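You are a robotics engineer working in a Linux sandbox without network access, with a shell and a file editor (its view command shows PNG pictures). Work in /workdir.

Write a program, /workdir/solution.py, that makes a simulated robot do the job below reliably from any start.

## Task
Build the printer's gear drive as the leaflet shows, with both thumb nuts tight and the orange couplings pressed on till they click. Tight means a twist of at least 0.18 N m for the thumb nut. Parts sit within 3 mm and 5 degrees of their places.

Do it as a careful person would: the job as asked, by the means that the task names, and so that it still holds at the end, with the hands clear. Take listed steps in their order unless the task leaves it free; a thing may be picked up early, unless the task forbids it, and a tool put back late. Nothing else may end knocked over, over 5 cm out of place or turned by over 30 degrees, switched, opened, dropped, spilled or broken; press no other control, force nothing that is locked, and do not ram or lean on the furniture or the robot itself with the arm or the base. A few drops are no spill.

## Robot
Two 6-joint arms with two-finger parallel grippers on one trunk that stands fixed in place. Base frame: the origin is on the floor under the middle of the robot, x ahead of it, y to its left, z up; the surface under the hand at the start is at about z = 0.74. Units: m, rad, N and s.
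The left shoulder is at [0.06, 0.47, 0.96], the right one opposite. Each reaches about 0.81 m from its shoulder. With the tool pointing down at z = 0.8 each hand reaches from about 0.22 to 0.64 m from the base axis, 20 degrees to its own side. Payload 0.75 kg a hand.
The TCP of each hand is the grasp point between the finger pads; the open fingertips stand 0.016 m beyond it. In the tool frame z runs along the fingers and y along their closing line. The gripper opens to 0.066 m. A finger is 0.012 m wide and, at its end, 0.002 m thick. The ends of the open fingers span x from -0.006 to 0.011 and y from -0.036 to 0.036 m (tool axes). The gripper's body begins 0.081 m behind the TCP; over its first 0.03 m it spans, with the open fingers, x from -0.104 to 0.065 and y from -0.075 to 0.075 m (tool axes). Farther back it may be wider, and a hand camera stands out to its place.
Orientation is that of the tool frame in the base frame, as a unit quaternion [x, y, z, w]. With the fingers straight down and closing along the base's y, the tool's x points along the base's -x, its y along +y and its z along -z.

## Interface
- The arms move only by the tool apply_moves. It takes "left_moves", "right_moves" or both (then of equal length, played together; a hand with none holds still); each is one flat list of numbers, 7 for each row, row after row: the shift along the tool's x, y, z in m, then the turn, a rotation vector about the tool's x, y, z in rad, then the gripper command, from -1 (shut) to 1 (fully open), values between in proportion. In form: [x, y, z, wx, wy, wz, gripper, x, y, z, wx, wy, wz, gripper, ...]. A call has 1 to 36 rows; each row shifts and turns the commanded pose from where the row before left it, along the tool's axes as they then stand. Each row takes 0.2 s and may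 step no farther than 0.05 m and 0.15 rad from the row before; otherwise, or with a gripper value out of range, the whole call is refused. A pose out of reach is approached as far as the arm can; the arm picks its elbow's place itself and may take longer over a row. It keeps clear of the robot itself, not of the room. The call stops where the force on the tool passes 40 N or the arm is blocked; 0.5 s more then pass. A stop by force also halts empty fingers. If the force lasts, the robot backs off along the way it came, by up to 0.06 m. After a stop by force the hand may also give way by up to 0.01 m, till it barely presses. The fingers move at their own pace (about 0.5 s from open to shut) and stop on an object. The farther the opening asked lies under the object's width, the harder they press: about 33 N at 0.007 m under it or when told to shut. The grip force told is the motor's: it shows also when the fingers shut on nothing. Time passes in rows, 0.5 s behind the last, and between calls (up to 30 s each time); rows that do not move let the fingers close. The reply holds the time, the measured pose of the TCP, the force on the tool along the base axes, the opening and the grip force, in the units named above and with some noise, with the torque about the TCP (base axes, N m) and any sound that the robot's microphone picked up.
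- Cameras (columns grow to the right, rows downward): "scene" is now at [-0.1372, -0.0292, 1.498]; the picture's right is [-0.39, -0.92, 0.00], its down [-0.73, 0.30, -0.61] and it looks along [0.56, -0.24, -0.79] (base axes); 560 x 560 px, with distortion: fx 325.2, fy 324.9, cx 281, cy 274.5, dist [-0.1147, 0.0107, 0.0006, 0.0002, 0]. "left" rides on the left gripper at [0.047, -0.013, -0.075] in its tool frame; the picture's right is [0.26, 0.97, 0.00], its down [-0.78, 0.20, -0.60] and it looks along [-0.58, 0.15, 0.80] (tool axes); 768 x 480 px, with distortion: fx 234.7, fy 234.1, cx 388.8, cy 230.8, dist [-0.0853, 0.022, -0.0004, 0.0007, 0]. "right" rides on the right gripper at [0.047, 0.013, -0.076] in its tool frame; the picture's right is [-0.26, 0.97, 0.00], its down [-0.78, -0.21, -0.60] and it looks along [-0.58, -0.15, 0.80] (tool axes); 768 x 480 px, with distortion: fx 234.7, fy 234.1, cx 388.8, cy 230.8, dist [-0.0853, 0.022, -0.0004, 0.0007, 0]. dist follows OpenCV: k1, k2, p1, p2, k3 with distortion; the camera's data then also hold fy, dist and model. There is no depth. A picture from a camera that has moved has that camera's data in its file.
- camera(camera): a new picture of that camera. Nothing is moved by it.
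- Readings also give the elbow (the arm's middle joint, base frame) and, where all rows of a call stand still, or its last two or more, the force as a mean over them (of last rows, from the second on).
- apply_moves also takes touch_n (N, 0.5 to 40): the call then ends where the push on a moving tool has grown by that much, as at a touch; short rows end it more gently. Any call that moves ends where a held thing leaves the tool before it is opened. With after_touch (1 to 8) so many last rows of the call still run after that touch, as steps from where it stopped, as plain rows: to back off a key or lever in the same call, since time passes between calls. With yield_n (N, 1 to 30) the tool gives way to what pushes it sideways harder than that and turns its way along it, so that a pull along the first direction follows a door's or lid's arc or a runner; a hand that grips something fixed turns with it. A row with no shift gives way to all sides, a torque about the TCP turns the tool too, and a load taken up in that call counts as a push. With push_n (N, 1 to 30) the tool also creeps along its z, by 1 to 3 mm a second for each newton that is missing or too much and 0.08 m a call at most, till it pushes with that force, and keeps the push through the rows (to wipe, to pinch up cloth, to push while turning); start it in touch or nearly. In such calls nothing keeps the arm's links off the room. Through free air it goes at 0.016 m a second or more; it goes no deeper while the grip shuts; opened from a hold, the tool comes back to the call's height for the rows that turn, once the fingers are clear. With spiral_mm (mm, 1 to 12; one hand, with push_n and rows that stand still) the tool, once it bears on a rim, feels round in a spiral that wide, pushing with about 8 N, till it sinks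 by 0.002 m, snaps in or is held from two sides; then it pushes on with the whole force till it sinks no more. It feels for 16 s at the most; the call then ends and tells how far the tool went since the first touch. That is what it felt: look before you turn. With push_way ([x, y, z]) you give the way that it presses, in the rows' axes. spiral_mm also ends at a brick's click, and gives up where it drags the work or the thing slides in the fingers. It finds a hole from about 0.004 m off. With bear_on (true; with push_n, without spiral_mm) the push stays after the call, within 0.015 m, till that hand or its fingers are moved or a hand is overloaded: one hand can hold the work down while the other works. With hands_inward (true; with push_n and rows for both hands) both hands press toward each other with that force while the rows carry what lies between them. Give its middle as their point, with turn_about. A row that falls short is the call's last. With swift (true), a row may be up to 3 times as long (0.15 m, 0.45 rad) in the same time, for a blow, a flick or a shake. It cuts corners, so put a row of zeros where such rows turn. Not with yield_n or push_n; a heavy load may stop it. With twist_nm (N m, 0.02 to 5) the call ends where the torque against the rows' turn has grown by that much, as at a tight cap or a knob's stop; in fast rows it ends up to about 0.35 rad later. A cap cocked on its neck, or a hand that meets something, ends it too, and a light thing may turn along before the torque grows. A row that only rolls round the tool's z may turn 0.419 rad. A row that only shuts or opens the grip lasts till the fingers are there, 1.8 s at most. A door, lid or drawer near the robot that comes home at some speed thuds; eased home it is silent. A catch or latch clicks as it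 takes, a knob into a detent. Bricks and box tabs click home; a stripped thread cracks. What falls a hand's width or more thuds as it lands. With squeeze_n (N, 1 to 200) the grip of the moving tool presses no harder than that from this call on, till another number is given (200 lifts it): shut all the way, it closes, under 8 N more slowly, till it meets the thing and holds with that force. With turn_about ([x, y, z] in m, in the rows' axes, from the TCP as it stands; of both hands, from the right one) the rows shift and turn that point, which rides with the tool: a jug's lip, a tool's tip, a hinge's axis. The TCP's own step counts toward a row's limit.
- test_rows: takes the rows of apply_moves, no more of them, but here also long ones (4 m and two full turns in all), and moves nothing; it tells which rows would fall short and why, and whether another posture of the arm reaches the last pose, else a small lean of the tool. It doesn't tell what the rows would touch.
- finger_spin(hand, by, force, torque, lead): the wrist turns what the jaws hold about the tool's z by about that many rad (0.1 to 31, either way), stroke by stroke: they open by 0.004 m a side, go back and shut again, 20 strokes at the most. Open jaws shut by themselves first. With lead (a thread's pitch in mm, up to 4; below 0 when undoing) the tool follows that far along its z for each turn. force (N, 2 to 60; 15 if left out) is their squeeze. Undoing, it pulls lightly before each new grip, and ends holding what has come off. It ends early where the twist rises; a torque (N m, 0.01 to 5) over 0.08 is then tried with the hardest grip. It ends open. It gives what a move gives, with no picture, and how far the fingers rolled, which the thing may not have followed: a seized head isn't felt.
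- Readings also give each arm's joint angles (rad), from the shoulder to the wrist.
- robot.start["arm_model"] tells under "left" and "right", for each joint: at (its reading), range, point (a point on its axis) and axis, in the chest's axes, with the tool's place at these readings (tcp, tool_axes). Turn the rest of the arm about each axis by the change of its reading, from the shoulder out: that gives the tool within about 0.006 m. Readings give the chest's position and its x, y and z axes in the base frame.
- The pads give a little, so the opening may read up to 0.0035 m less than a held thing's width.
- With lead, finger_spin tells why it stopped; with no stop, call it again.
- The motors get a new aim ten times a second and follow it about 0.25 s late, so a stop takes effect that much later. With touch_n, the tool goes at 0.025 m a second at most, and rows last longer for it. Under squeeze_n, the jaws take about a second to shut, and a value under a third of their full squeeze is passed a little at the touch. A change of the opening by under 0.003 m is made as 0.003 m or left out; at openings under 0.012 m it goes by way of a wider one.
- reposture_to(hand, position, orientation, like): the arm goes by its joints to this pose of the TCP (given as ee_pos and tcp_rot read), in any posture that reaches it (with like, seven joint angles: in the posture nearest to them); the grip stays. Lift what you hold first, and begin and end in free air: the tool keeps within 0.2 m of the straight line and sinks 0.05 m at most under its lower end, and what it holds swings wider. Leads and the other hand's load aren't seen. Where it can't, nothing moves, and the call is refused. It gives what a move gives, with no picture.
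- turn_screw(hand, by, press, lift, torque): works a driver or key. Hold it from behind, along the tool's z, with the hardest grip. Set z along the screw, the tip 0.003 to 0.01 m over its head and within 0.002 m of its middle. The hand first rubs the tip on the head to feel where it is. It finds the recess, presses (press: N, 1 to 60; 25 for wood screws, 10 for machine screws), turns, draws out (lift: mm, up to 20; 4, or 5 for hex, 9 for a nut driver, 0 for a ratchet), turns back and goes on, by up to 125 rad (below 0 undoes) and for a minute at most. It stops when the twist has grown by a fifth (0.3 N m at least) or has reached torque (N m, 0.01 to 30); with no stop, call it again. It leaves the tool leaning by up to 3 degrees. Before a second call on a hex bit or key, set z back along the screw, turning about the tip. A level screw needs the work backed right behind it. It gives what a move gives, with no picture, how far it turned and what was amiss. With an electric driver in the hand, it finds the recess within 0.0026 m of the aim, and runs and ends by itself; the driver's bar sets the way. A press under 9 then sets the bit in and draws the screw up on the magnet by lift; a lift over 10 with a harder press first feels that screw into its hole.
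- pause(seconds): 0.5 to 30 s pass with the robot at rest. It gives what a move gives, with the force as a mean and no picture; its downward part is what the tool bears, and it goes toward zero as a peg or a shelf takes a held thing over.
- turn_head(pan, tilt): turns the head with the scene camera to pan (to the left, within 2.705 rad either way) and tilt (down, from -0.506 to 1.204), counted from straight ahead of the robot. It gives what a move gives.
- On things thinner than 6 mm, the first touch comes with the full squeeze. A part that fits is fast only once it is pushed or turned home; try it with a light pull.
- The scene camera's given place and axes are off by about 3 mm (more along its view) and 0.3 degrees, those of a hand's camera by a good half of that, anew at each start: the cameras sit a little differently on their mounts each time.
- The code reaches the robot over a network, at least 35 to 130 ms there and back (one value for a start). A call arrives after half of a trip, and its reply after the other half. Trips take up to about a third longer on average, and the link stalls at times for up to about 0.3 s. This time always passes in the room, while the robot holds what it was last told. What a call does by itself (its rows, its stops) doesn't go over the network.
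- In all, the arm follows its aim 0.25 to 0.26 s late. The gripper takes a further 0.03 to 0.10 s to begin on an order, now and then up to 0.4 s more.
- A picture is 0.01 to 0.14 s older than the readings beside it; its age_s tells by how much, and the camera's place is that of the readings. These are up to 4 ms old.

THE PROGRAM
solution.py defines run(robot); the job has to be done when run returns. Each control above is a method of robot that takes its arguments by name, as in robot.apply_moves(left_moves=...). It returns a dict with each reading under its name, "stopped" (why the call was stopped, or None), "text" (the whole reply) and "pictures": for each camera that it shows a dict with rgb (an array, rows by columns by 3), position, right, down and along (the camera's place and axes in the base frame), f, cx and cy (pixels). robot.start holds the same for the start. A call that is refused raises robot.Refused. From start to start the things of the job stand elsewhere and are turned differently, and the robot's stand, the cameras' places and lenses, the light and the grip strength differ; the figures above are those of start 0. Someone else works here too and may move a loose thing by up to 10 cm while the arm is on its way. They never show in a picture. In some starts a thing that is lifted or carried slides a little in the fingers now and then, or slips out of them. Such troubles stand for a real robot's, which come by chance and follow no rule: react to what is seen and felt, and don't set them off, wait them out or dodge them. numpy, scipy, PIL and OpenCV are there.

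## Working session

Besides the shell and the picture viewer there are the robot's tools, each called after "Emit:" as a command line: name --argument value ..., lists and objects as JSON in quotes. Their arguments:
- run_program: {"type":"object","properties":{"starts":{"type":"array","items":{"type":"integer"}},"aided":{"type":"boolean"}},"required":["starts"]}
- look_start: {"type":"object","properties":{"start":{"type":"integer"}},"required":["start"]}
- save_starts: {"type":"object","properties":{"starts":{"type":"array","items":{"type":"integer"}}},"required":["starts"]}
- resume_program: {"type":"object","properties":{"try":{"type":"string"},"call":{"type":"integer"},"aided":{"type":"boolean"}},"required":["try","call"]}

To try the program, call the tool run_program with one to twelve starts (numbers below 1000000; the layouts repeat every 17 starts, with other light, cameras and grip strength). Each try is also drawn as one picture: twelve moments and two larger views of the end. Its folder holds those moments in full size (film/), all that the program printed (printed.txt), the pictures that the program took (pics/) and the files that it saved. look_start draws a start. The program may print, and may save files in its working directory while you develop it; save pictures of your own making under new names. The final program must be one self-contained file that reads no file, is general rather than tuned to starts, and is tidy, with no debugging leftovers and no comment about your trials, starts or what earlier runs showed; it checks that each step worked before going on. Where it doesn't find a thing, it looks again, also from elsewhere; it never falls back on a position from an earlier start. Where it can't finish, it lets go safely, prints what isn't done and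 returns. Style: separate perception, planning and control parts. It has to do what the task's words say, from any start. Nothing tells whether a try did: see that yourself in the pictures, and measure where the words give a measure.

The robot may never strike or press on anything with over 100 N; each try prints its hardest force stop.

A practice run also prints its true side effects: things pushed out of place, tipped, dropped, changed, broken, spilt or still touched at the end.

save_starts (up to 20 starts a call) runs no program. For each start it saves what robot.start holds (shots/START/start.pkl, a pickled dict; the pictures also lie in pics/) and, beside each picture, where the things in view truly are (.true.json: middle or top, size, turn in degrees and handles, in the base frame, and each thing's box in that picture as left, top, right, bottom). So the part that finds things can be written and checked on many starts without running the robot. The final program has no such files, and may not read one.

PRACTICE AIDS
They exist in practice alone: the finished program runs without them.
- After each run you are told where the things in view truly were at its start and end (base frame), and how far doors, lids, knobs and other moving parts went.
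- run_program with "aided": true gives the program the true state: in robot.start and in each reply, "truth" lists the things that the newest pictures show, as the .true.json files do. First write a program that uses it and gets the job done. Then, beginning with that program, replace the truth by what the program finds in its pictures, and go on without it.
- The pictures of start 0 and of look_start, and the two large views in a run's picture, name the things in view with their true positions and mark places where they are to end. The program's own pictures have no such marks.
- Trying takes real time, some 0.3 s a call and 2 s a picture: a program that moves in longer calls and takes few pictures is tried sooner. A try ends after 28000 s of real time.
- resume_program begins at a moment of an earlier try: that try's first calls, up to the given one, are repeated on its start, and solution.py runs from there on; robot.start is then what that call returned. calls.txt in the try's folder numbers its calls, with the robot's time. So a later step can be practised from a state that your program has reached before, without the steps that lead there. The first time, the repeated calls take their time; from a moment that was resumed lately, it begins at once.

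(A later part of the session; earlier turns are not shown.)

```bash
cd /workdir; ls; wc -l src/*; ls runs | tail -20; sed -n 1,170p runs/022_start212/out.txt | cut -c1-220
```

```text
pics
runs
shots
solution.py
src
src_019
start0
w
    22 src/10_head.py
   169 src/20_geometry.py
   128 src/30_model.py
   224 src/40_view.py
    96 src/42_sheets.py
    85 src/45_calibration.py
   220 src/50_parts.py
   101 src/55_layout.py
    30 src/60_plan.py
   245 src/62_grasps.py
   210 src/70_arm.py
   275 src/80_job.py
   370 src/85_steps.py
  2175 total
019_start207
019_start208
019_start209
019_start210
019_start211
019_start212
019_start213
019_start214
019_start215
019_start216
019_start220
020_start0
021_start0
021_start5
022_start200
022_start207
022_start212
022_start213
022_start215
022_start216
MARK 0
   # 3
   # 5
   # 7
   # 9
   # 11
   # 13
   # 15
   # 17
   # 19
   # 21
   # 23
   # 25
cal right [-0.04  0.29 -0.38  2.69  0.05  0.04  0.1   0.   -0.28 -0.04  0.05 -0.03 -0.02] [ 494.51 -222.66] 80.1
   # 28
   # 30
   # 32
   # 34
   # 36
   # 38
cal left [-0.03 -0.16 -3.26 -0.23 -2.36  0.01 -0.12  0.    0.    0.18 -0.03 -0.04  0.  ] [ 491.25 -221.49] 79.82
layout [ 494.51 -222.66] -99.9 cover (array([ 324., -148.]), np.float64(-93.0)) 13 parts, least weight 0.35
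bringing the plate within reach 45.8
 slide [-10. -20.] []
   # 41
   plate 217 219 [-0.02  0.62  0.01  2.27  0.   -0.62]
   at [  2.31   0.87   0.18   6.68 -10.76   0.36] [-1.4  0.1 -3.2]
   shut 33.6
   drag [-2.07 -6.68  0.1  -5.93 11.06  0.81] [18.8 12.7 -2.2] [ 3.38 -6.95 10.24]
   drag [  1.81  -5.39  -0.1  -10.28  -0.18   1.17] [16.8 12.4 -2.4] [  4.87 -12.33   9.76]
   drag [ 3.12 -2.75 -0.   -4.16 -1.26 -5.45] [15.4 13.4 -0.9] [  6.99 -16.46   8.43]
   # 56
   plate 236 237 [  0.2   -1.46   0.15  -3.68   1.01 -50.61]
 slid [ 4.65 -2.85  0.    0.    0.   45.17]
MARK 56
spacer at the pinion's end 92.9
 pick right brass spacer [ 430.16 -425.3 ] 7.03 0.0 19.8 92.9
   # 58
   locate 1 62 72 24 24 0.94 2.3 [1.29 0.46] [-1.72  0.29] [0.06 0.22 0.16]
   at [-0.14 -0.44 -0.08 -1.39  6.03 -1.43] [0.1 0.3 5.5]
   shut 12.5
   # 66
   held [ 2.64  0.05 21.49] 20 22 [ 2.8  -0.21 21.58] 17 18 [ 2.48 -0.33 21.58]
   # 70
   hold 17 18 [-0.02  0.01  0.  ] 12.5
   plate 147 150 [-0.18 -0.39 -0.44  1.32  1.65  1.07]
      lo [ 0.01 -0.25  5.24] 0.0 [-7.2 -5.2  2.7]
      lo [ 0.54 -0.51  2.31] 0.0 [-5.2 -5.2  2.5]
      lo [-0.24  0.24  0.48] 0.68 [-1.8 -1.7  3.3]
      lo [-0.43  0.13 -0.95] 1.75 [-2.2 -2.   4.6]
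      lo [-1.25  0.43 -2.68] 2.51 [1.8 1.7 4.1]
      lo [-0.29  0.54 -6.67] 1.03 [4.6 2.8 4.3]
      lo [-0.27  0.53 -6.97] 2.05 [-0.6 -1.1  3. ]
      lo [-0.24  0.43 -7.07] 2.99 [2.1 0.4 4.1]
   engage [-0.24  0.43 -7.07] [2.1 0.4 4.1]
   down -14.5 [ -0.14   0.26 -13.41] [3.8 2.3 4.4]
   down -21.0 [ -0.08   0.08 -22.45] [-7.5 -6.4  3.7]
   down -27.5 [  0.03   0.   -25.25] [5.5 2.4 5.3]
   down -34.0 [  0.05   0.18 -36.76] [9.8 5.9 3.7]
   down -40.5 [ -0.27   0.16 -38.22] [5.6 4.  3.9]
   # 88
   plate 170 170 [-0.02 -0.22 -0.35  0.77  1.22 -0.18]
MARK 88
spacer at the other end 125.3
 pick right brass spacer [492.66 -31.07] 46.1 8.0 22.1 125.3
   # 90
   locate 1 68 72 24 24 0.94 1.1 [1.99 0.13] [-1.16 -0.74] [0.05 0.18 0.18]
   at [ 0.22  1.05 -0.72  0.68 -3.84 -0.25] [ 3.8  6.1 -4.6]
   shut 12.2
   put [422.81 -37.17] [ 0.81 -0.14  0.68] [-10.2 -10.2   2. ] 12.2
 pick right brass spacer [419.05 -39.86] 50.96 0.0 22.69 145.5
   # 110
   locate 1 63 72 24 24 0.92 2.09 [2.44 2.5 ] [-1.92 -1.23] [0.06 0.21 0.16]
   at [-0.17 -0.27  0.16  0.64  0.22 -0.51] [ 5.6  8.5 -1.7]
   shut 12.2
   # 116
   held [ 2.69 -0.57 19.97] 18 18 [ 1.87 -0.15 20.17] 18 19 [ 1.64 -0.28 20.16]
   # 120
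   hold 18 18 [ 0.02 -0.04 -0.  ] 12.2
   plate 204 206 [ 0.16  0.34  0.31 -0.21  0.59 -0.42]
      lo [0.38 0.15 5.13] 0.0 [0.5 0.4 4.2]
      lo [0.17 0.24 2.83] 0.2 [2.1 0.  4.1]
      lo [-0.53 -0.72 -0.11] 0.0 [-0.7  0.1  4.9]
      lo [ 0.28 -0.02 -2.8 ] 0.0 [-2.1  0.3  3.9]
      lo [ 0.21  0.01 -5.65] 0.0 [-1.9 -0.9  3.6]
      lo [-0.34  0.97 -7.09] 0.91 [1.8 0.6 2.8]
   engage [-0.34  0.97 -7.09] [1.8 0.6 2.8]
   down -14.5 [-0.77  1.1  -9.6 ] [ 0.7 -0.2 15. ]
   mesh 0.12 [ -0.21   0.32 -13.7 ] [ 2.5 -0.1  4.2] 0.08
   down -21.0 [ -0.06  -0.19 -21.2 ] [ 1.5 -0.1  4.6]
   down -27.5 [ -0.01  -0.25 -28.09] [2.6 1.  4.3]
   down -34.0 [ -0.15  -0.06 -34.05] [2.8 0.1 5. ]
   down -40.5 [  0.39  -0.3  -40.34] [2.8 0.2 4.9]
   # 137
   plate 158 161 [ 0.17 -0.33 -0.04 -0.43 -2.25 -2.72]
MARK 137
blue gear 174.8
 pick right blue gear [ 548.29 -470.45] -0.09 0.0 28.78 174.8
   # 139
   locate 1 37 71 24 24 0.95 1.29 [0.54 0.68] [-0.95 -0.22] [0.19 0.26 0.19]
   at [ 0.12 -0.35  0.68  0.62 -1.56  0.4 ] [-1.3 -0.4  4.2]
   shut 11.6
   # 144
   held [ 3.31 -0.28 35.33] 30 46 [ 3.08  0.02 35.3 ] 18 20 [ 2.92 -0.29 35.3 ]
   # 148
   hold 18 20 [0.03 0.02 0.  ] 11.3
   plate 170 174 [ 0.31 -0.35 -0.18  0.84 -0.09  0.51]
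      lo [-0.27 -0.4   5.52] 0.0 [1.  1.3 5.7]
      lo [-0.35 -0.35  3.45] 0.43 [ 1.1 -0.1  4.6]
      lo [ 0.53 -0.15  0.49] 0.0 [-0.4 -0.1  3.8]
      lo [ 0.59 -0.09 -0.3 ] 1.71 [ 1.2 -0.4  6.6]
      lo [-0.78  0.7  -3.34] 1.17 [1.7 0.7 3.9]
      lo [-0.27  0.33 -5.58] 1.43 [-6.  -3.6  2.7]
      lo [-0.46  0.51 -8.15] 1.28 [-2.1 -1.1  5.1]
   engage [-0.46  0.51 -8.15] [-2.1 -1.1  5.1]
   down -14.0 [ -0.54   0.54 -13.17] [0.  0.1 4.9]
   down -20.0 [ -0.57   0.54 -20.18] [-3.5 -3.4  5.1]
   down -26.0 [ -0.8    0.52 -25.44] [1.4 0.9 5.4]
   down -32.0 [ -0.59   0.64 -31.21] [4.3 2.1 5.6]
   # 164
   plate 202 204 [-0.37 -0.06  0.14  1.18 -0.8   0.09]
MARK 164
red gear 201.1
 pick right red gear [ 593.18 -587.25] -12.68 0.0 28.39 201.1
   # 166
   locate 1 50 77 24 24 1.0 0.78 [-0.27  0.53] [0.75 0.04] [-0.42 -0.16 -0.12]
   at [ 0.12  0.52  2.09  2.4   2.24 -1.31] [ 4.7 -0.7  1.9]
   shut 11.6
   # 175
   held [ 3.72  1.11 33.79] 26 61 [ 3.53  0.52 33.86] 18 19 [ 3.76 -0.19 33.86]
   # 179
   hold 18 18 [-0.01 -0.02  0.  ] 11.3
   plate 212 218 [ 0.16  0.36  0.17  0.2   1.11 -1.19]
      lo [-0.14 -0.28  5.42] 0.0 [-0.4 -0.5  4.1]
      lo [ 0.16 -0.1   3.27] 0.35 [-0.2 -0.4  4. ]
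      lo [0.03 0.62 1.63] 1.22 [2.1 0.7 4.2]
      lo [-0.34 -0.54 -0.76] 1.32 [-2.  -0.4  2.6]
      lo [ 0.46 -0.03 -2.23] 2.36 [-3.2 -2.6  4.2]
      lo [-0.26  0.8  -5.26] 1.82 [ 1.4 -0.2  5. ]
      lo [ 0.01  0.21 -8.55] 1.03 [-3.3 -1.2  4. ]
   engage [ 0.01  0.21 -8.55] [-3.3 -1.2  4. ]
   down -14.0 [  0.28   0.29 -13.35] [1.4 0.1 4.4]
   down -20.0 [ -0.02   0.26 -20.31] [1.7 0.6 3.8]
   down -26.0 [  0.4    0.56 -26.35] [ 2.7 -0.5  4.5]
   down -32.0 [ -0.06   0.37 -31.53] [2.7 0.1 5.2]
   # 195
   plate 209 214 [-0.13  0.11 -0.02  1.82  2.7   0.29]
MARK 195
white gear 232.6
 pick left white gear [554.51 118.03] -35.32 8.0 38.67 76.0
   # 198
   locate 1 40 89 24 24 0.98 0.42 [-1.74 -0.29] [-0.24 -0.07] [-0.02  0.27  0.26]
   at [-0.13 -0.02 -0.29 -0.5  -1.66  4.77] [14.4 -9.6 -3.1]
   shut 11.6
   put [331.28  27.64] [-0.91  1.88 -7.14] [ 0.9 -2.2 -0.4] 11.6
 pick right white gear [331.08  27.89] 62.36 0.0 27.55 235.4
   # 218
   locate 1 42 83 24 24 1.0 0.68 [3.25 1.12] [ 0.06 -1.23] [ 0.01 -2.74 -2.01]
white gear: the white gear is not where it was seen
TROUBLE 263.9
   # 224
   # 226
   # 228
   # 231
   # 233
   # 235
   # 237
   # 239
   # 241
   # 243
```

```bash
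cd /workdir; cat src/10_head.py src/20_geometry.py src/30_model.py
```

```text
"""Assembles the printer's gear drive as its leaflet shows.

The file has five parts: geometry helpers, the models of the work and the hand,
perception, planning and control. The job itself, step by step, is at the end.
"""
from copy import copy
from dataclasses import dataclass, field, replace
from functools import cached_property

import cv2
import numpy as np
from scipy import ndimage
from scipy.optimize import least_squares
from scipy.spatial.transform import Rotation

MM = 0.001
DEG = np.pi / 180
UP = np.array([0.0, 0.0, 1.0])


class Trouble(Exception):
    """A step did not work out; the message says what was seen or felt."""
# =============================================================================
# Geometry: poses are 4 x 4 matrices, twists are [shift, rotation vector]
# =============================================================================

def unit(vector):
    return vector / np.linalg.norm(vector, axis=-1, keepdims=True)


def wrap(angle):
    return (angle + np.pi) % (2 * np.pi) - np.pi


def rotation(rotvec):
    return cv2.Rodrigues(np.array(rotvec, float))[0]


def make_pose(position=(0, 0, 0), axes=None):
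    pose = np.eye(4)
    pose[:3, 3] = position
    if axes is not None:
        pose[:3, :3] = axes
    return pose


def nearest_rotation(matrix):
    u, _, vt = np.linalg.svd(np.array(matrix, float))
    return u @ vt


def level_pose(x, y, z, yaw=0.0):
    return make_pose((x, y, z), rotation(UP * yaw))


def yaw_of(pose):
    return np.arctan2(pose[1, 0], pose[0, 0])


def from_twist(twist):
    return make_pose(twist[:3], rotation(twist[3:]))


def to_twist(pose):
    return np.r_[pose[:3, 3], Rotation.from_matrix(pose[:3, :3]).as_rotvec()]


def pose_error(target, pose):
    """The shift and the turn, in base axes, that take the pose to the target."""
    return np.r_[target[:3, 3] - pose[:3, 3], Rotation.from_matrix(target[:3, :3] @ pose[:3, :3].T).as_rotvec()]


def inverse(pose):
    return make_pose(-pose[:3, :3].T @ pose[:3, 3], pose[:3, :3].T)


def transform(pose, points):
    return np.asarray(points, float) @ pose[:3, :3].T + pose[:3, 3]


def shifted(pose, shift):
    return make_pose(pose[:3, 3] + shift, pose[:3, :3])


def raised(pose, height):
    return shifted(pose, UP * height)


def at_height(pose, z):
    return raised(pose, z - pose[2, 3])


def turn_about(point, rotvec):
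    axes = rotation(rotvec)
    return make_pose(point - axes @ point, axes)


def turn_between(source, target):
    """The shortest rotation vector that takes one unit vector to another."""
    normal = np.cross(source, target)
    size = np.linalg.norm(normal)
    return normal if size < 1e-9 else normal / size * np.arctan2(size, source @ target)


def blend(start, end, share):
    turn = to_twist(inverse(start) @ end)[3:]
    return make_pose(start[:3, 3] + share * (end[:3, 3] - start[:3, 3]),
                     start[:3, :3] @ rotation(share * turn))


def circle(count):
    angles = np.arange(count) * 2 * np.pi / count
    return np.c_[np.cos(angles), np.sin(angles), np.zeros(count)]


def box_corners(xs, ys, zs):
    return np.array([(x, y, z) for x in xs for y in ys for z in zs], float)


def heading_to(source, target):
    return np.arctan2(target[1] - source[1], target[0] - source[0])


def hand_axes(heading, lean=0.0, sway=0.0):
    """The axes of a hand that points down. Its camera faces the heading, and a lean swings its tips that way."""
    return rotation(UP * heading) @ rotation([0, -lean, 0]) @ rotation([sway, 0, 0]) @ np.diag([-1.0, 1, -1])


class Chain:
    """The kinematics of one arm, from the model that the robot tells."""

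    JOINTS = [0, 1, 3, 4, 5, 6]
    BENT = np.array([0.0, 0.5, 1.3, 0.0, 1.2, 0.0])
    SPARE_STRETCH = 12 * MM

    def __init__(self, model, chest):
        self.rest = np.array(model["at"])[self.JOINTS]
        self.limits = np.array(model["range"])[self.JOINTS]
        self.axes = unit(np.array(model["axis"])[self.JOINTS]) @ chest[:3, :3].T
        self.points = transform(chest, np.array(model["point"])[self.JOINTS])
        self.tool = chest @ make_pose(model["tcp"], nearest_rotation(np.transpose(model["tool_axes"])))
        self.span = np.linalg.norm(self.points[[2, 4]] - self.points[[1, 2]], axis=1).sum() - self.SPARE_STRETCH
        self.hand_length = np.linalg.norm(self.tool[:3, 3] - self.points[4])

    @property
    def shoulder(self):
        return self.points[1]

    def forward(self, joints):
        """The tool's pose, and its Jacobian in base axes."""
        pose, axes, points = np.eye(4), [], []
        for axis, point, angle in zip(self.axes, self.points, joints - self.rest):
            axes.append(pose[:3, :3] @ axis)
            points.append(transform(pose, point))
            pose = pose @ turn_about(point, axis * angle)
        pose = pose @ self.tool
        return pose, np.hstack([np.cross(axes, pose[:3, 3] - points), axes]).T

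    def pose(self, joints):
        return self.forward(joints)[0]

    def solve(self, target, joints):
        """The joint angles near the given ones that reach the target, or come nearest to it."""
        joints = np.array(joints, float)
        for _ in range(40):
            pose, jacobian = self.forward(joints)
            miss = pose_error(target, pose)
            if np.abs(miss).max() < 1e-5:
                break
            step = np.linalg.solve(jacobian.T @ jacobian + 1e-5 * np.eye(6), jacobian.T @ miss)
            joints += step / max(1.0, np.abs(step).max() / 0.3)
        return joints

    def spare_reach(self, pose):
        """How much farther the arm could stretch with its tool at this pose."""
        return self.span - np.linalg.norm(pose[:3, 3] - self.hand_length * pose[:3, 2] - self.shoulder)

    def posture(self, pose):
        """The joint angles for a pose, with the elbow up and the wrist least rolled."""
        azimuth = heading_to(self.shoulder, pose[:3, 3] - self.hand_length * pose[:3, 2])
        joints = self.BENT + [azimuth * self.axes[0, 2], 0, 0, 0, 0, 0]
        unrolled, jacobian = self.forward(joints)
        sine = np.cross(unrolled[:3, 1], pose[:3, 1]) @ jacobian[3:, 5]
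        joints[5] = np.arctan2(sine, unrolled[:3, 1] @ pose[:3, 1])
        return self.solve(pose, joints)

    def within_reach(self, pose):
        """The pose, drawn in toward the shoulder as far as is needed to reach it."""
        wrist = pose[:3, 3] - self.hand_length * pose[:3, 2] - self.shoulder
        excess = np.linalg.norm(wrist[:2]) - np.sqrt(self.span ** 2 - wrist[2] ** 2)
        return shifted(pose, -max(excess, 0) * unit(wrist * [1, 1, 0]))
# =============================================================================
# Models: the hand, and the drive as the leaflet shows it
# =============================================================================

TABLE_Z = 0.74
TRAVEL_Z = 0.875
FULL_OPENING = 0.066
FINGERTIP_Z = 15.6 * MM
PAD_GIVE = 1.3 * MM

# The finger's edge as the hand's camera sees it: down its front, along its end and up its back.
# The y of these points counts outward from the finger's pad.
FINGER_EDGE = np.array([(15.85, 18.86, -22), (9.02, 0.2, 15.57), (-0.79, -0.27, 14.44), (-12.66, 3.06, -18)]) * MM
FINGER_PIECES = [piece * MM for piece in (
    np.vstack([box_corners((-1, 9), (0, 0.3), (15.6,)), box_corners((-20, 18.4), (3.5, 26.4), (-38,))]),
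    np.array([(18.6 + 9.6 * x, y, -51.3 + 9.6 * z) for x, z, _ in circle(8) for y in (10, 26)]),
    np.vstack([box_corners((-20, 15), (4, 24), (-38,)), box_corners((-24, 22), (7, 24), (-62,))]),
    box_corners((-24, 22), (7, 25), (-62, -78)))]
# The room that the hand takes up, in mm: a finger's extent along x and y at each z, and the boxes behind the fingers.
FINGER_SECTIONS = np.array([(15.6, -2, 9, 0, 0.5), (-38, -20, 19, 0, 26), (-55, -30, 28, 4, 26), (-78, -24, 22, 7, 25)])
HAND_BOXES = [((-32, 26), (-75, 75), (-103, -78)), ((42, 66), (-30, 30), (-96, -73)),
              ((-115, -55), (-28, 28), (-142, -95))]
# The front of the robot's own stand, which overhangs the table.
STAND_FRONT, STAND_LOW, STAND_TOP = 0.18, 0.775, 0.845
# The leaflet and the chart stand beyond the work, and lean back by at least this much for their height.
FARTHEST_X = 0.69
CARD_SLOPE = 0.3

# The plate's frame: the middle of its top face, x along it, y to the back.
PLATE_Z = TABLE_Z + 34 * MM
PLATE_HALF = np.array([130, 55]) * MM
PINION = np.array([-95, -25, 10]) * MM
PINION_RADIUS = 8 * MM
PIN_RADIUS = 3 * MM
BORE_RADIUS = 3.3 * MM
THREAD_PITCH = 1 * MM


@dataclass(frozen=True)
class Kind:
    """A kind of round part. Its frame is the middle of its foot."""
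    name: str
    steps: tuple  # (radius, top) of each cylinder, from the foot up, in mm
    tint: tuple  # red and blue against green, and brightness, as logarithms relative to the mat
    tip_height: float  # where the fingertips take it, in mm above its foot
    has_bore: bool = True
    grip_x: float = 3.5  # where its axis lies along the tool's x, in mm

    @property
    def stack(self):
        tops = [top for _, top in self.steps]
        return [(radius * MM, low * MM, top * MM) for (radius, top), low in zip(self.steps, [0] + tops)]

    @property
    def radius(self):
        return max(self.stack)[0]

    @property
    def waist(self):
        """The height of the middle of its widest step."""
        return np.mean(max(self.stack)[1:])

    @property
    def height(self):
        return self.steps[-1][1] * MM

    @property
    def grip_width(self):
        return 2 * self.steps[-1][0] * MM


SPACER = Kind("brass spacer", ((7, 30),), (0.27, -0.66, -0.5), 6)
BLUE = Kind("blue gear", ((13.7, 17), (6.5, 27)), (-0.03, 0.42, -0.48), 20.5)
RED = Kind("red gear", ((26.6, 8), (12.7, 17), (6.5, 27)), (0.92, -0.06, -0.54), 20.5)
WHITE = Kind("white gear", ((28.6, 8), (11.7, 17), (6.5, 27)), (0.27, -0.03, 0.40), 20.5)
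YELLOW = Kind("yellow gear", ((15.6, 8), (6.5, 18)), (0.40, -0.57, 0.27), 11.5)
GREEN = Kind("green gear", ((22.6, 8), (6.5, 18)), (-0.16, -0.24, 0.0), 11.5)
BLACK = Kind("black gear", ((24.6, 8), (6.5, 18)), (0.27, 0.02, -0.80), 11.5)
NUT = Kind("thumb nut", ((7, 4), (13, 14)), (0.26, 0.01, -0.44), 4, grip_x=1.5)
COUPLING = Kind("orange coupling", ((10, 15),), (0.76, -0.67, -0.1), 4, has_bore=False)
METAL_TINT = (0.15, 0.04, 0.2)
TINT_SPREAD = np.array([0.07, 0.12, 0.22])
KINDS = (SPACER, BLUE, RED, WHITE, YELLOW, GREEN, BLACK, NUT, COUPLING)
# To the fingers, the cover, one of its flanges and the two pins by which the plate is slid are like round parts.
COVER = Kind("cover", ((28, 11),), (), 2, has_bore=False)
FLANGE = Kind("cover's flange", ((1, 11),), (), 4, has_bore=False)
HANDLE = Kind("plate's middle pins", ((17.6, 34),), (), 13, has_bore=False)


@dataclass(frozen=True)
class Seat:
    """Where a part belongs, in mm in the plate's frame: on a pin, with its foot at a height."""
    name: str
    kind: Kind
    place: tuple
    foot: float
    pin_top: float

    @property
    def pose(self):
        return make_pose(np.r_[self.place, self.foot] * MM)


STUDS = ((-113, 13), (113, -13))
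DRUM_SHAFT, FUSER_SHAFT = (-37.36, -12.22), (69.15, -11.11)
SPACER_SEATS = [Seat("spacer at the pinion's end", SPACER, STUDS[0], 0, 41),
                Seat("spacer at the other end", SPACER, STUDS[1], 0, 41)]
LOWER_SEATS = [Seat("blue gear", BLUE, (10.65, 1.6), 1.5, 34),
               Seat("red gear", RED, (47.3, 14.94), 1.5, 34),
               Seat("white gear", WHITE, (-70.25, -0.25), 1.5, 34)]
UPPER_SEATS = [Seat("middle yellow gear", YELLOW, (-12.29, 17.66), 10.5, 34),
               Seat("outer yellow gear", YELLOW, (87.65, 20.93), 10.5, 34),
               Seat("green gear", GREEN, FUSER_SHAFT, 10.5, 42),
               Seat("black gear", BLACK, DRUM_SHAFT, 10.5, 42)]
NUT_SEATS = [Seat("thumb nut at the pinion's end", NUT, STUDS[0], 32, 41),
             Seat("thumb nut at the other end", NUT, STUDS[1], 32, 41)]
COUPLING_SEATS = [Seat("coupling of the black gear", COUPLING, DRUM_SHAFT, 33, 42),
                  Seat("coupling of the green gear", COUPLING, FUSER_SHAFT, 33, 42)]
PINNED_SEATS = SPACER_SEATS + LOWER_SEATS + UPPER_SEATS
ALL_SEATS = PINNED_SEATS + NUT_SEATS + COUPLING_SEATS
HANDLE_SEATS = (LOWER_SEATS[0], UPPER_SEATS[0])

# The cover's frame: the middle of its top face, with the plate's axes.
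COVER_HALF = np.array([126, 28]) * MM
COVER_THICKNESS = 2 * MM
COVER_SEAT = make_pose((0, 0, 32 * MM))
FLANGE_HALF_LENGTH, FLANGE_HEIGHT = 80 * MM, 9 * MM
COVER_LABEL = np.array([16, -18, 0]) * MM
```

```bash
cd /workdir; cat src/70_arm.py src/80_job.py
```

```text
# =============================================================================
# Control: one arm with its gripper and camera
# =============================================================================

class Arm:
    """Moves one arm to true poses in the room, in spite of its soft joints and the offsets in its readings."""

    ROW_SHIFT = 0.049
    ROW_TURN = 0.12
    MAX_ROWS = 36
    # How far the aim of each joint has to lead it before the joint gives way to friction.
    SLACK = np.array([2.5, 13.0, 5.0, 2.5, 2.5, 2.0]) * 1e-3
    STIFFNESS = np.array([43, 265, 227, 10.4, 37, 10.4])
    # A sinking hand that lags its aim by this much more than friction explains is pressing on something.
    TOUCH_LAG = 7 * MM

    def __init__(self, robot, side):
        self.robot, self.side = robot, side
        start = robot.start
        chest = make_pose(start["chest position"], nearest_rotation(np.transpose(start["chest axes"])))
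        self.told = Chain(start["arm_model"][side], chest)
        self._take(start)
        mount = inverse(self.told.pose(self.joints)) @ View(start["pictures"][side]).read_pose
        self.calibration = Calibration(self.told, mount)
        self.grip = 1.0
        self.sag = np.zeros(6)
        self._lose_aim()

    # ---- readings

    def _take(self, reading):
        """Keeps a reading. The joint angles are made finer by the tool's position, which is told more exactly."""
        self.reading = reading
        joints = np.array(reading[self.side + "_joint angles"])[Chain.JOINTS]
        pose, jacobian = self.told.forward(joints)
        miss = np.array(reading[self.side + "_ee_pos"]) - pose[:3, 3]
        rows = jacobian[:3]
        self.joints = joints + rows.T @ np.linalg.solve(rows @ rows.T + 0.01 * np.eye(3), miss)

    @property
    def chain(self):
        return self.calibration.chain

    @property
    def pose(self):
        return self.chain.pose(self.joints)

    @property
    def opening(self):
        return self.reading[self.side + "_width"]

    @property
    def force(self):
        return np.array(self.reading[self.side + "_wrist_force"])

    @property
    def twist(self):
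        """The torque that resists a clockwise turn of the hand, as seen from above."""
        return self.reading[self.side + "_wrist_torque"][2]

    @property
    def heard(self):
        return str(self.reading.get("heard") or "")

    def view_of(self, picture):
        view = View(picture)
        pose, jacobian = self.told.forward(self.joints)
        miss = pose_error(view.read_pose @ inverse(self.calibration.told_mount), pose)
        view.joints = self.joints + np.linalg.solve(jacobian.T @ jacobian + 1e-4 * np.eye(6), jacobian.T @ miss)
        self.calibration.place(view)
        tool = inverse(self.calibration.mount)
        view.hidden = view.silhouette([transform(tool, solid) for solid in finger_solids(self.opening)], 3)
        return view

    def look(self):
        view = self.view_of(self.robot.camera(camera=self.side)["pictures"][self.side])
        self.joints = view.joints
        return view

    # ---- motion

    def _send(self, aims, **options):
        """Runs rows that take the aim through the given poses, which count in the readings' frame."""
        for first in range(0, len(aims), self.MAX_ROWS):
            path = [self.aim] + aims[first:first + self.MAX_ROWS]
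            rows = [float(x) for a, b in zip(path, path[1:]) for x in (*to_twist(inverse(a) @ b), self.grip)]
            try:
                self._take(self.robot.apply_moves(**{self.side + "_moves": rows}, **options))
            except self.robot.Refused as refusal:
                raise Trouble(f"a move of the {self.side} arm was refused: {refusal}") from None
            self.aim = path[-1]
            if self.reading["stopped"]:
                self._lose_aim()
                if "torque grew" not in self.reading["stopped"]:
                    raise Trouble(f"the {self.side} arm {self.reading['stopped']}")
                break
        return self.reading["stopped"]

    def _lose_aim(self):
        """After a call that chose its own end, the aim lies where the tool is."""
        self.aim = self.told.pose(self.joints)
        self.lead = np.zeros(6)

    @property
    def _bias(self):
        """How far each joint's aim lies from the joint, apart from its lead."""
        return self.told.solve(self.aim, self.joints) - self.joints - self.lead

    def _steps(self, start, end, step):
        change = to_twist(inverse(start) @ end)
        count = max(np.linalg.norm(change[:3]) / step, np.linalg.norm(change[3:]) / self.ROW_TURN)
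        count = max(1, int(np.ceil(count - 1e-6)))
        return [blend(start, end, (k + 1) / count) for k in range(count)]

    def _set_grip(self, opening):
        self.grip = float(np.clip(2 * opening / FULL_OPENING - 1, -1, 1))

    def move(self, *poses, step=0.035, rest=0, opening=None, **options):
        """Goes through the poses in straight lines, leading each joint by its slack."""
        if opening is not None:
            self._set_grip(opening)
        aims, start, joints, bias = [], self.pose, self.joints, self._bias
        for pose in poses:
            for waypoint in self._steps(start, pose, step):
                following = self.chain.solve(waypoint, joints)
                self.lead = np.clip(self.lead + 12 * (following - joints), -self.SLACK, self.SLACK)
                joints = following
                aims += self._steps((aims or [self.aim])[-1], self.told.pose(joints + self.lead + bias), self.ROW_SHIFT)
            start = pose
        return self._send(aims + aims[-1:] * rest, **options)

    def travel(self, goal, height=TRAVEL_Z, **options):
        """Rises, swings over to the goal by its joints, so that the wrist never winds up, and sinks to it."""
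        first, last = (self.chain.within_reach(at_height(pose, max(pose[2, 3], height))) for pose in (self.pose, goal))
        begin = self.chain.solve(first, self.joints)
        end = self.chain.posture(last)
        fine = [at_height(self.chain.pose(begin + share * (end - begin)), first[2, 3] + share * (last - first)[2, 3])
                for share in np.linspace(0, 1, 61)]
        path = [first] if first[2, 3] > self.pose[2, 3] + 2 * MM else []
        for pose, following in zip(fine, fine[1:]):
            if len(self._steps((path or [first])[-1], following, 0.035)) > 1:
                path.append(pose)
        self.move(*path, last, *([goal] if goal[2, 3] < last[2, 3] - MM else []), **options)
        if np.linalg.norm(pose_error(self.told.pose(self.joints), self.aim) * [1, 1, 1, 0.3, 0.3, 0.3]) > 35 * MM:
            self._lose_aim()
            raise Trouble(f"the {self.side} arm did not follow its aim")
        self.sag = self._bias

    def park(self):
        if np.linalg.norm(pose_error(PARKED[self.side], self.pose)[:3]) > 0.04:
            self.travel(PARKED[self.side])

    def ease(self):
        """Takes the aim back to where it would hold the hand in free air, so that the hand no longer presses."""
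        self.lead = np.zeros(6)
        self._send(self._steps(self.aim, self.told.pose(self.joints + self.sag), 0.02))

    def _swung(self, pose, shift):
        """The pose after a small shift, whose level part is made by the wrist, as its joints stick least."""
        lever = self.chain.hand_length * pose[:3, 2]
        swing = np.cross(lever, shift * [1, 1, 0]) / (lever @ lever + FINGERTIP_Z * self.chain.hand_length)
        return raised(turn_about(pose[:3, 3] - lever, swing) @ pose, shift[2])

    def nudge(self, shift):
        """Shifts the aim alone. The wrist follows at once, the rest of the arm creeps after it."""
        self._send(self._steps(self.aim, self._swung(self.aim, shift), 0.02))

    def offset(self, point, frame):
        """Where a point that rides with the tool is, in the frame."""
        return transform(inverse(frame) @ self.pose, point)

    def lower(self, point, frame, level):
        """Lowers a point of the tool along the frame's axis to that level, or till something stops it.

        Gives the height that the point has then."""
        offset, held_back = self.offset(point, frame), 0.0
        while offset[2] > level + MM and held_back < self.TOUCH_LAG:
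            step = max(level - offset[2], -2.5 * MM)
            self.move(self._swung(self.pose, frame[:3, :3] @ np.r_[-0.7 * offset[:2], step]))
            before, offset = offset, self.offset(point, frame)
            held_back = max(held_back + offset[2] - before[2] - step, 0)
            print('      lo', offset / MM, held_back / MM, self.force)  # dev
        return offset[2]

    def settle(self, pose, tolerance=0.7 * MM, height_tolerance=1.0 * MM, tries=4):
        """Creeps up on a pose close by till the tool's readings agree with it."""
        for _ in range(tries):
            miss = pose[:3, 3] - self.pose[:3, 3]
            if np.linalg.norm(miss[:2]) < tolerance and abs(miss[2]) < height_tolerance:
                return True
            self.move(pose)
        return False

    def set_opening(self, opening, **options):
        self._set_grip(opening)
        return self._send([self.aim], **options)

    def push(self, force, point):
        """Presses harder by that force at a point, without sliding sideways: each joint leads by its share."""
        jacobian = self.told.forward(self.joints)[1]
        wrench = np.r_[force, np.cross(point - self.pose[:3, 3], force)]
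        aim = self.told.solve(self.aim, self.joints) + jacobian.T @ wrench / self.STIFFNESS
        return self._send(self._steps(self.aim, self.told.pose(aim), 2 * MM))

    def roll(self, angle, pace=0.41, pitch=0.0, **options):
        """Turns the last joint, clockwise as seen from above, and follows a thread of that pitch."""
        count = int(np.ceil(abs(angle) / pace))
        turns = angle * np.arange(1, count + 1) / count
        return self._send([raised(self.aim, -pitch * turn / (2 * np.pi)) @ level_pose(0, 0, 0, turn) for turn in turns],
                          **options)
# =============================================================================
# The job
# =============================================================================

@dataclass
class Hold:
    """What a hand holds: its kind, its pose in the tool's frame, and the hand's lean to it.

    The refuge is a pose of the tool at which it can be put down. Without one it is let go where it is."""
    arm: Arm
    kind: Kind
    pose: np.ndarray
    refuge: np.ndarray
    lean: float = 0.0

    def tool_at(self, frame, heading):
        """The tool's pose that puts a round part at the frame, with the camera facing the heading."""
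        natural = make_pose(axes=hand_axes(heading, self.lean)) @ self.pose
        return frame @ level_pose(0, 0, 0, yaw_of(natural) - yaw_of(frame)) @ inverse(self.pose)

    def offset_from(self, frame):
        """Where the held thing is, in the frame."""
        return self.arm.offset(self.pose[:3, 3], frame)

    def lower(self, frame, level):
        return self.arm.lower(self.pose[:3, 3], frame, level)


class Bench:
    """Looks the table over, and takes up and puts down what stands on it."""

    BEARING_FORCE = 9.0

    def __init__(self, robot):
        self.arms = {side: Arm(robot, side) for side in ("right", "left")}
        self.layout = None
        self.hold = None

    @property
    def chains(self):
        return {side: arm.chain for side, arm in self.arms.items()}

    def use(self, side):
        """Gives one arm, with the other out of its way."""
        self.arms["left" if side == "right" else "right"].park()
        return self.arms[side]

    # ---- looking

    def look_from(self, side, poses):
        arm, views = self.use(side), []
        for pose in poses:
            arm.travel(pose, rest=2, opening=FULL_OPENING)
            views.append(arm.look())
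        return views

    def first_survey(self):
        """Calibrates both arms on the plate, and maps the table."""
        plate, views = None, []
        for side, arm in self.arms.items():
            wide = self.look_from(side, SURVEY[side])
            calibration = arm.calibration
            calibration.finger_mount, _ = locate_fingers(wide, calibration.told_mount, arm.opening)
            calibration.adopt(calibration.values)
            for some in (wide[:2], wide[:1], wide[1:2], wide):
                plate = find_sheet(some, PLATE_HALF, PLATE_Z) if plate is None else plate
            if plate is None:
                raise Trouble("the plate is not in sight")
            close = self.look_from(side, plate_looks(arm.chain, side, plate))
            found = calibrate(calibration, close + wide)
            if found is None:
                raise Trouble(f"the {side} camera's pictures of the plate do not agree")
            print('cal', side, calibration.values / DEG, found[:2, 3] / MM, yaw_of(found) / DEG)  # dev
            plate = found if side == "right" else plate
            views += wide + close
        plate = turned_to_mark(views, plate, PINION)
        if plate is None:
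            raise Trouble("the plate's pinion is not in sight")
        self.layout = Layout(plate, None, [], [])
        map_mat(self.layout, views, with_cover=True)

    def survey(self):
        """Maps the table anew, as things may have been moved or dropped."""
        if self.layout is None:
            return self.first_survey()
        views = self.look_from("left", SURVEY["left"]) + self.look_from("right", SURVEY["right"])
        plate = find_plate(views, self.layout.plate)
        if plate is None:
            raise Trouble("the plate is not in sight")
        self.layout.plate = plate
        for view in self.look_from("right", plate_looks(self.chains["right"], "right", plate)[:2]):
            self.locate_plate(view, roughly_known=True)
            views.append(view)
        map_mat(self.layout, views, with_cover=not self.layout.covered)

    def clutter(self, view):
        """The mask of all that may hide the plate's edges in a picture: what is on it, and what is in the hand."""
        layout, hold = self.layout, self.hold
        things = [(seat.kind, layout.plate @ seat.pose) for seat in layout.filled]
        if layout.covered:
            things.append((COVER, layout.plate @ COVER_SEAT))
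        if hold:
            things.append((hold.kind, view.pose @ inverse(hold.arm.calibration.mount) @ hold.pose))
        return view.mask_of([solid for kind, pose in things
                             for solid in (cover_solids(pose) if kind is COVER else stack_solids(kind, pose))], 4)

    def locate_plate(self, view, roughly_known=False):
        """The plate's pose as this picture has it, which is the truest for a hand in this posture."""
        guess, mask = inverse(view.pose) @ self.layout.plate, self.clutter(view)
        if roughly_known:
            fit = fit_plate(view, guess, spread_information([0.02, 0.02, 0.003], [0.02, 0.02, 0.15]),
                            (30, 20, 12, 6, 3, 2, 2), mask)
        else:
            fit = fit_plate(view, guess, spread_information([0.004, 0.004, 0.002], [0.008, 0.008, 0.02]),
                            (10, 6, 3, 2, 2), mask)
        plate = view.pose @ fit.pose
        print('   plate', fit.inliers, fit.expected, to_twist(inverse(self.layout.plate) @ plate) / MM)  # dev
        if fit.inliers < 30 or fit.support < 0.6:
            raise Trouble("the plate is not where it was")
        self.layout.plate = level_pose(*plate[:2, 3], PLATE_Z, yaw_of(plate))
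        return plate

    # ---- taking up and putting down

    @staticmethod
    def close_on(arm, kind, goal, way=UP):
        """Lowers the open fingers to the goal and shuts them on a thing of that kind."""
        for height in (12 * MM, 4 * MM, 0):
            arm.move(shifted(goal, way * height))
            if arm.pose[2, 3] > goal[2, 3] + height + 7 * MM:
                raise Trouble(f"the fingers met something above the {kind.name}")
        opening = arm.opening
        for height in (0, 2.5 * MM):
            arm.settle(shifted(goal, way * height))
            print('   at', pose_error(goal, arm.pose) / MM, arm.force)  # dev
            arm.set_opening(0)
            print('   shut', arm.opening / MM)  # dev
            width = arm.opening + PAD_GIVE
            if abs(width - kind.grip_width) < 2.5 * MM:
                return
            arm.set_opening(opening)
            if width < kind.grip_width:
                break
        raise Trouble(f"the fingers shut to {width / MM:.0f} mm, which does not fit the {kind.name}")

    def pick_up(self, side, part, stance):
        arm, kind = self.use(side), part.kind
        print(' pick', side, kind.name, part.place / MM, stance.heading / DEG, stance.lean / DEG, stance.clearance / MM, arm.reading['clock'])  # dev
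        way = stance.way_out(kind, part.place)
        above = way * (kind.height - kind.tip_height * MM + 25 * MM)
        arm.travel(shifted(stance.on(kind, part.pose[:3, 3]), above), rest=2, opening=kind.grip_width + APPROACH_PLAY)
        place = locate_part(arm.look(), part, self.layout.solids())
        if place is None:
            self.layout.misses.append(part)
            raise Trouble(f"the {kind.name} is not where it was seen")
        part.place = place
        self.close_on(arm, kind, stance.on(kind, part.pose[:3, 3]), way)
        self.hold = Hold(arm, kind, inverse(arm.pose) @ part.pose, arm.pose, stance.lean)
        self.layout.parts.remove(part)
        if side == "right" and stance.lean == 0:
            view = arm.look()
            outline = fit_silhouette(view, view.off_mat, kind, inverse(view.pose) @ part.pose, (6, 3, 2))
            fit = fit_held(view, kind, outline.pose)
            print('   held', self.hold.pose[:3, 3] / MM, outline.inliers, outline.expected, (arm.calibration.mount @ outline.pose)[:3, 3] / MM, fit.inliers, fit.expected, (arm.calibration.mount @ fit.pose)[:3, 3] / MM)  # dev
            self.hold.pose = arm.calibration.mount @ fit.pose
        arm.move(shifted(arm.pose, above))

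    def put_down(self):
        """Lowers what is held at its refuge till the mat bears it, and lets go."""
        hold, arm = self.hold, self.hold.arm
        arm.travel(raised(hold.refuge, 25 * MM))
        for height in np.array([15, 11, 8, 5, 2.5, 0.5]) * MM:
            arm.move(raised(hold.refuge, height))
            if arm.pose[2, 3] > hold.refuge[2, 3] + height + 1.5 * MM and arm.force[2] > self.BEARING_FORCE:
                arm.ease()
                break
        print('   put', hold.refuge[:2, 3] / MM, pose_error(hold.refuge, arm.pose)[:3] / MM, arm.force, arm.opening / MM)  # dev
        stands = arm.pose @ hold.pose
        if hold.kind is FLANGE or hold.kind is COVER:
            self.layout.cover = level_pose(*stands[:2, 3], TABLE_Z + COVER_THICKNESS, yaw_of(stands))
        else:
            self.layout.parts.append(Part(hold.kind, stands[:2, 3], 1.0))
        self.let_go(APPROACH_PLAY)

    def let_go(self, play):
        """Opens the fingers by that play, and raises them clear of what they held."""
        arm, kind = self.hold.arm, self.hold.kind
        arm.set_opening(kind.grip_width + play)
        self.hold = None
        arm.move(raised(arm.pose, kind.height - kind.tip_height * MM + 15 * MM), step=0.02)

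    def bring_near(self, part, lane=()):
        """Stands a part where the right hand can take it upright, clear of the plate's lane."""
        transfer = plan_transfer(self.chains, self.layout, part, lane)
        if transfer is None:
            raise Trouble(f"no hand gets at the {part.kind.name}")
        self.pick_up(transfer.side, part, transfer.take)
        self.hold.refuge = self.hold.tool_at(make_pose(transfer.spot), transfer.put.heading)
        self.put_down()

    def fetch(self, kind):
        """Takes a part of that kind upright into the right hand."""
        for _ in range(3):
            parts = [part for part in self.layout.parts if part.kind is kind]
            parts = [part for part in parts if part.weight > 0] or parts
            if not parts:
                raise Trouble(f"no {kind.name} is in sight")
            for part in parts:
                stance = upright_stance(self.chains["right"], self.layout, part)
                if stance:
                    return self.pick_up("right", part, stance)
            self.bring_near(max(parts, key=lambda part: fetching_room(self.chains, self.layout, part)))
        raise Trouble(f"the {kind.name} could not be brought within reach")

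    @staticmethod
    def locate_cover(view, guess, shift, turn, reaches):
        """The cover's pose in the room, from a picture and a guess that may be off by that shift and turn."""
        fit = fit_cover(view, inverse(view.pose) @ guess, spread_information(shift, turn), reaches)
        print('   cover', fit.inliers, fit.expected, to_twist(inverse(guess) @ view.pose @ fit.pose) / MM)  # dev
        if fit.inliers < 25 or fit.support < 0.4:
            raise Trouble("the cover is not where it should be")
        return view.pose @ fit.pose

    def take_cover(self, side, grip):
        arm, layout = self.use(side), self.layout
        print(' take cover', side, layout.cover[:2, 3] / MM, grip, arm.reading['clock'])  # dev
        for height, reaches in ((70 * MM, (14, 8, 4, 2, 2)), (25 * MM, (6, 3, 2, 2))):
            arm.travel(raised(grip.on(layout.cover), height), height=0 if height < 0.05 else TRAVEL_Z, rest=2,
                       opening=grip.opening)
            layout.cover = self.locate_cover(arm.look(), layout.cover, [0.01, 0.01, 1e-5], [1e-4, 1e-4, 0.05], reaches)
        self.close_on(arm, grip.kind, grip.on(layout.cover))
        self.hold = Hold(arm, grip.kind, inverse(arm.pose) @ layout.cover, arm.pose)
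        layout.cover = None
        self.check_cover_hold(arm.look(), [0.003, 0.003, 0.001], [0.003, 0.003, 0.03])
        arm.move(raised(arm.pose, 30 * MM), step=0.015)

    def fetch_cover(self):
        """Takes the cover across its flanges into the right hand; if need be, after carrying it into the open."""
        for _ in range(3):
            if self.layout.cover is None:
                raise Trouble("the cover is not in sight")
            grip = fitting_grip(self.chains["right"], self.layout, self.layout.cover)
            if grip:
                return self.take_cover("right", grip)
            transfer = plan_cover_transfer(self.chains, self.layout)
            if transfer is None:
                break
            side, grip, goal = transfer
            self.take_cover(side, grip)
            self.hold.refuge = grip.on(goal)
            self.put_down()
        raise Trouble("no hand gets at the cover")

    def check_cover_hold(self, view, shift=1.5 * MM, turn=(0.005, 0.02, 0.01)):
        """Sees how the cover lies in the fingers."""
        hold = self.hold
        tool = view.pose @ inverse(hold.arm.calibration.mount)
        hold.pose = inverse(tool) @ self.locate_cover(view, tool @ hold.pose, shift, turn, (6, 3, 2, 2))

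    def free_hands(self):
        """After trouble: puts down what is still held, and raises the hands."""
        hold = self.hold
        if hold:
            hold.arm.ease()
            if hold.arm.opening < hold.kind.grip_width - 6 * MM:
                self.hold = None
            elif hold.refuge is None:
                self.let_go(RELEASE_PLAY)
            else:
                self.put_down()
        for arm in self.arms.values():
            if arm.pose[2, 3] < TRAVEL_Z - 0.01:
                arm.ease()
                arm.set_opening(max(arm.opening + RELEASE_PLAY, 0.02) if arm.grip == -1 else arm.opening)
                arm.move(arm.chain.within_reach(at_height(arm.pose, TRAVEL_Z)))
```

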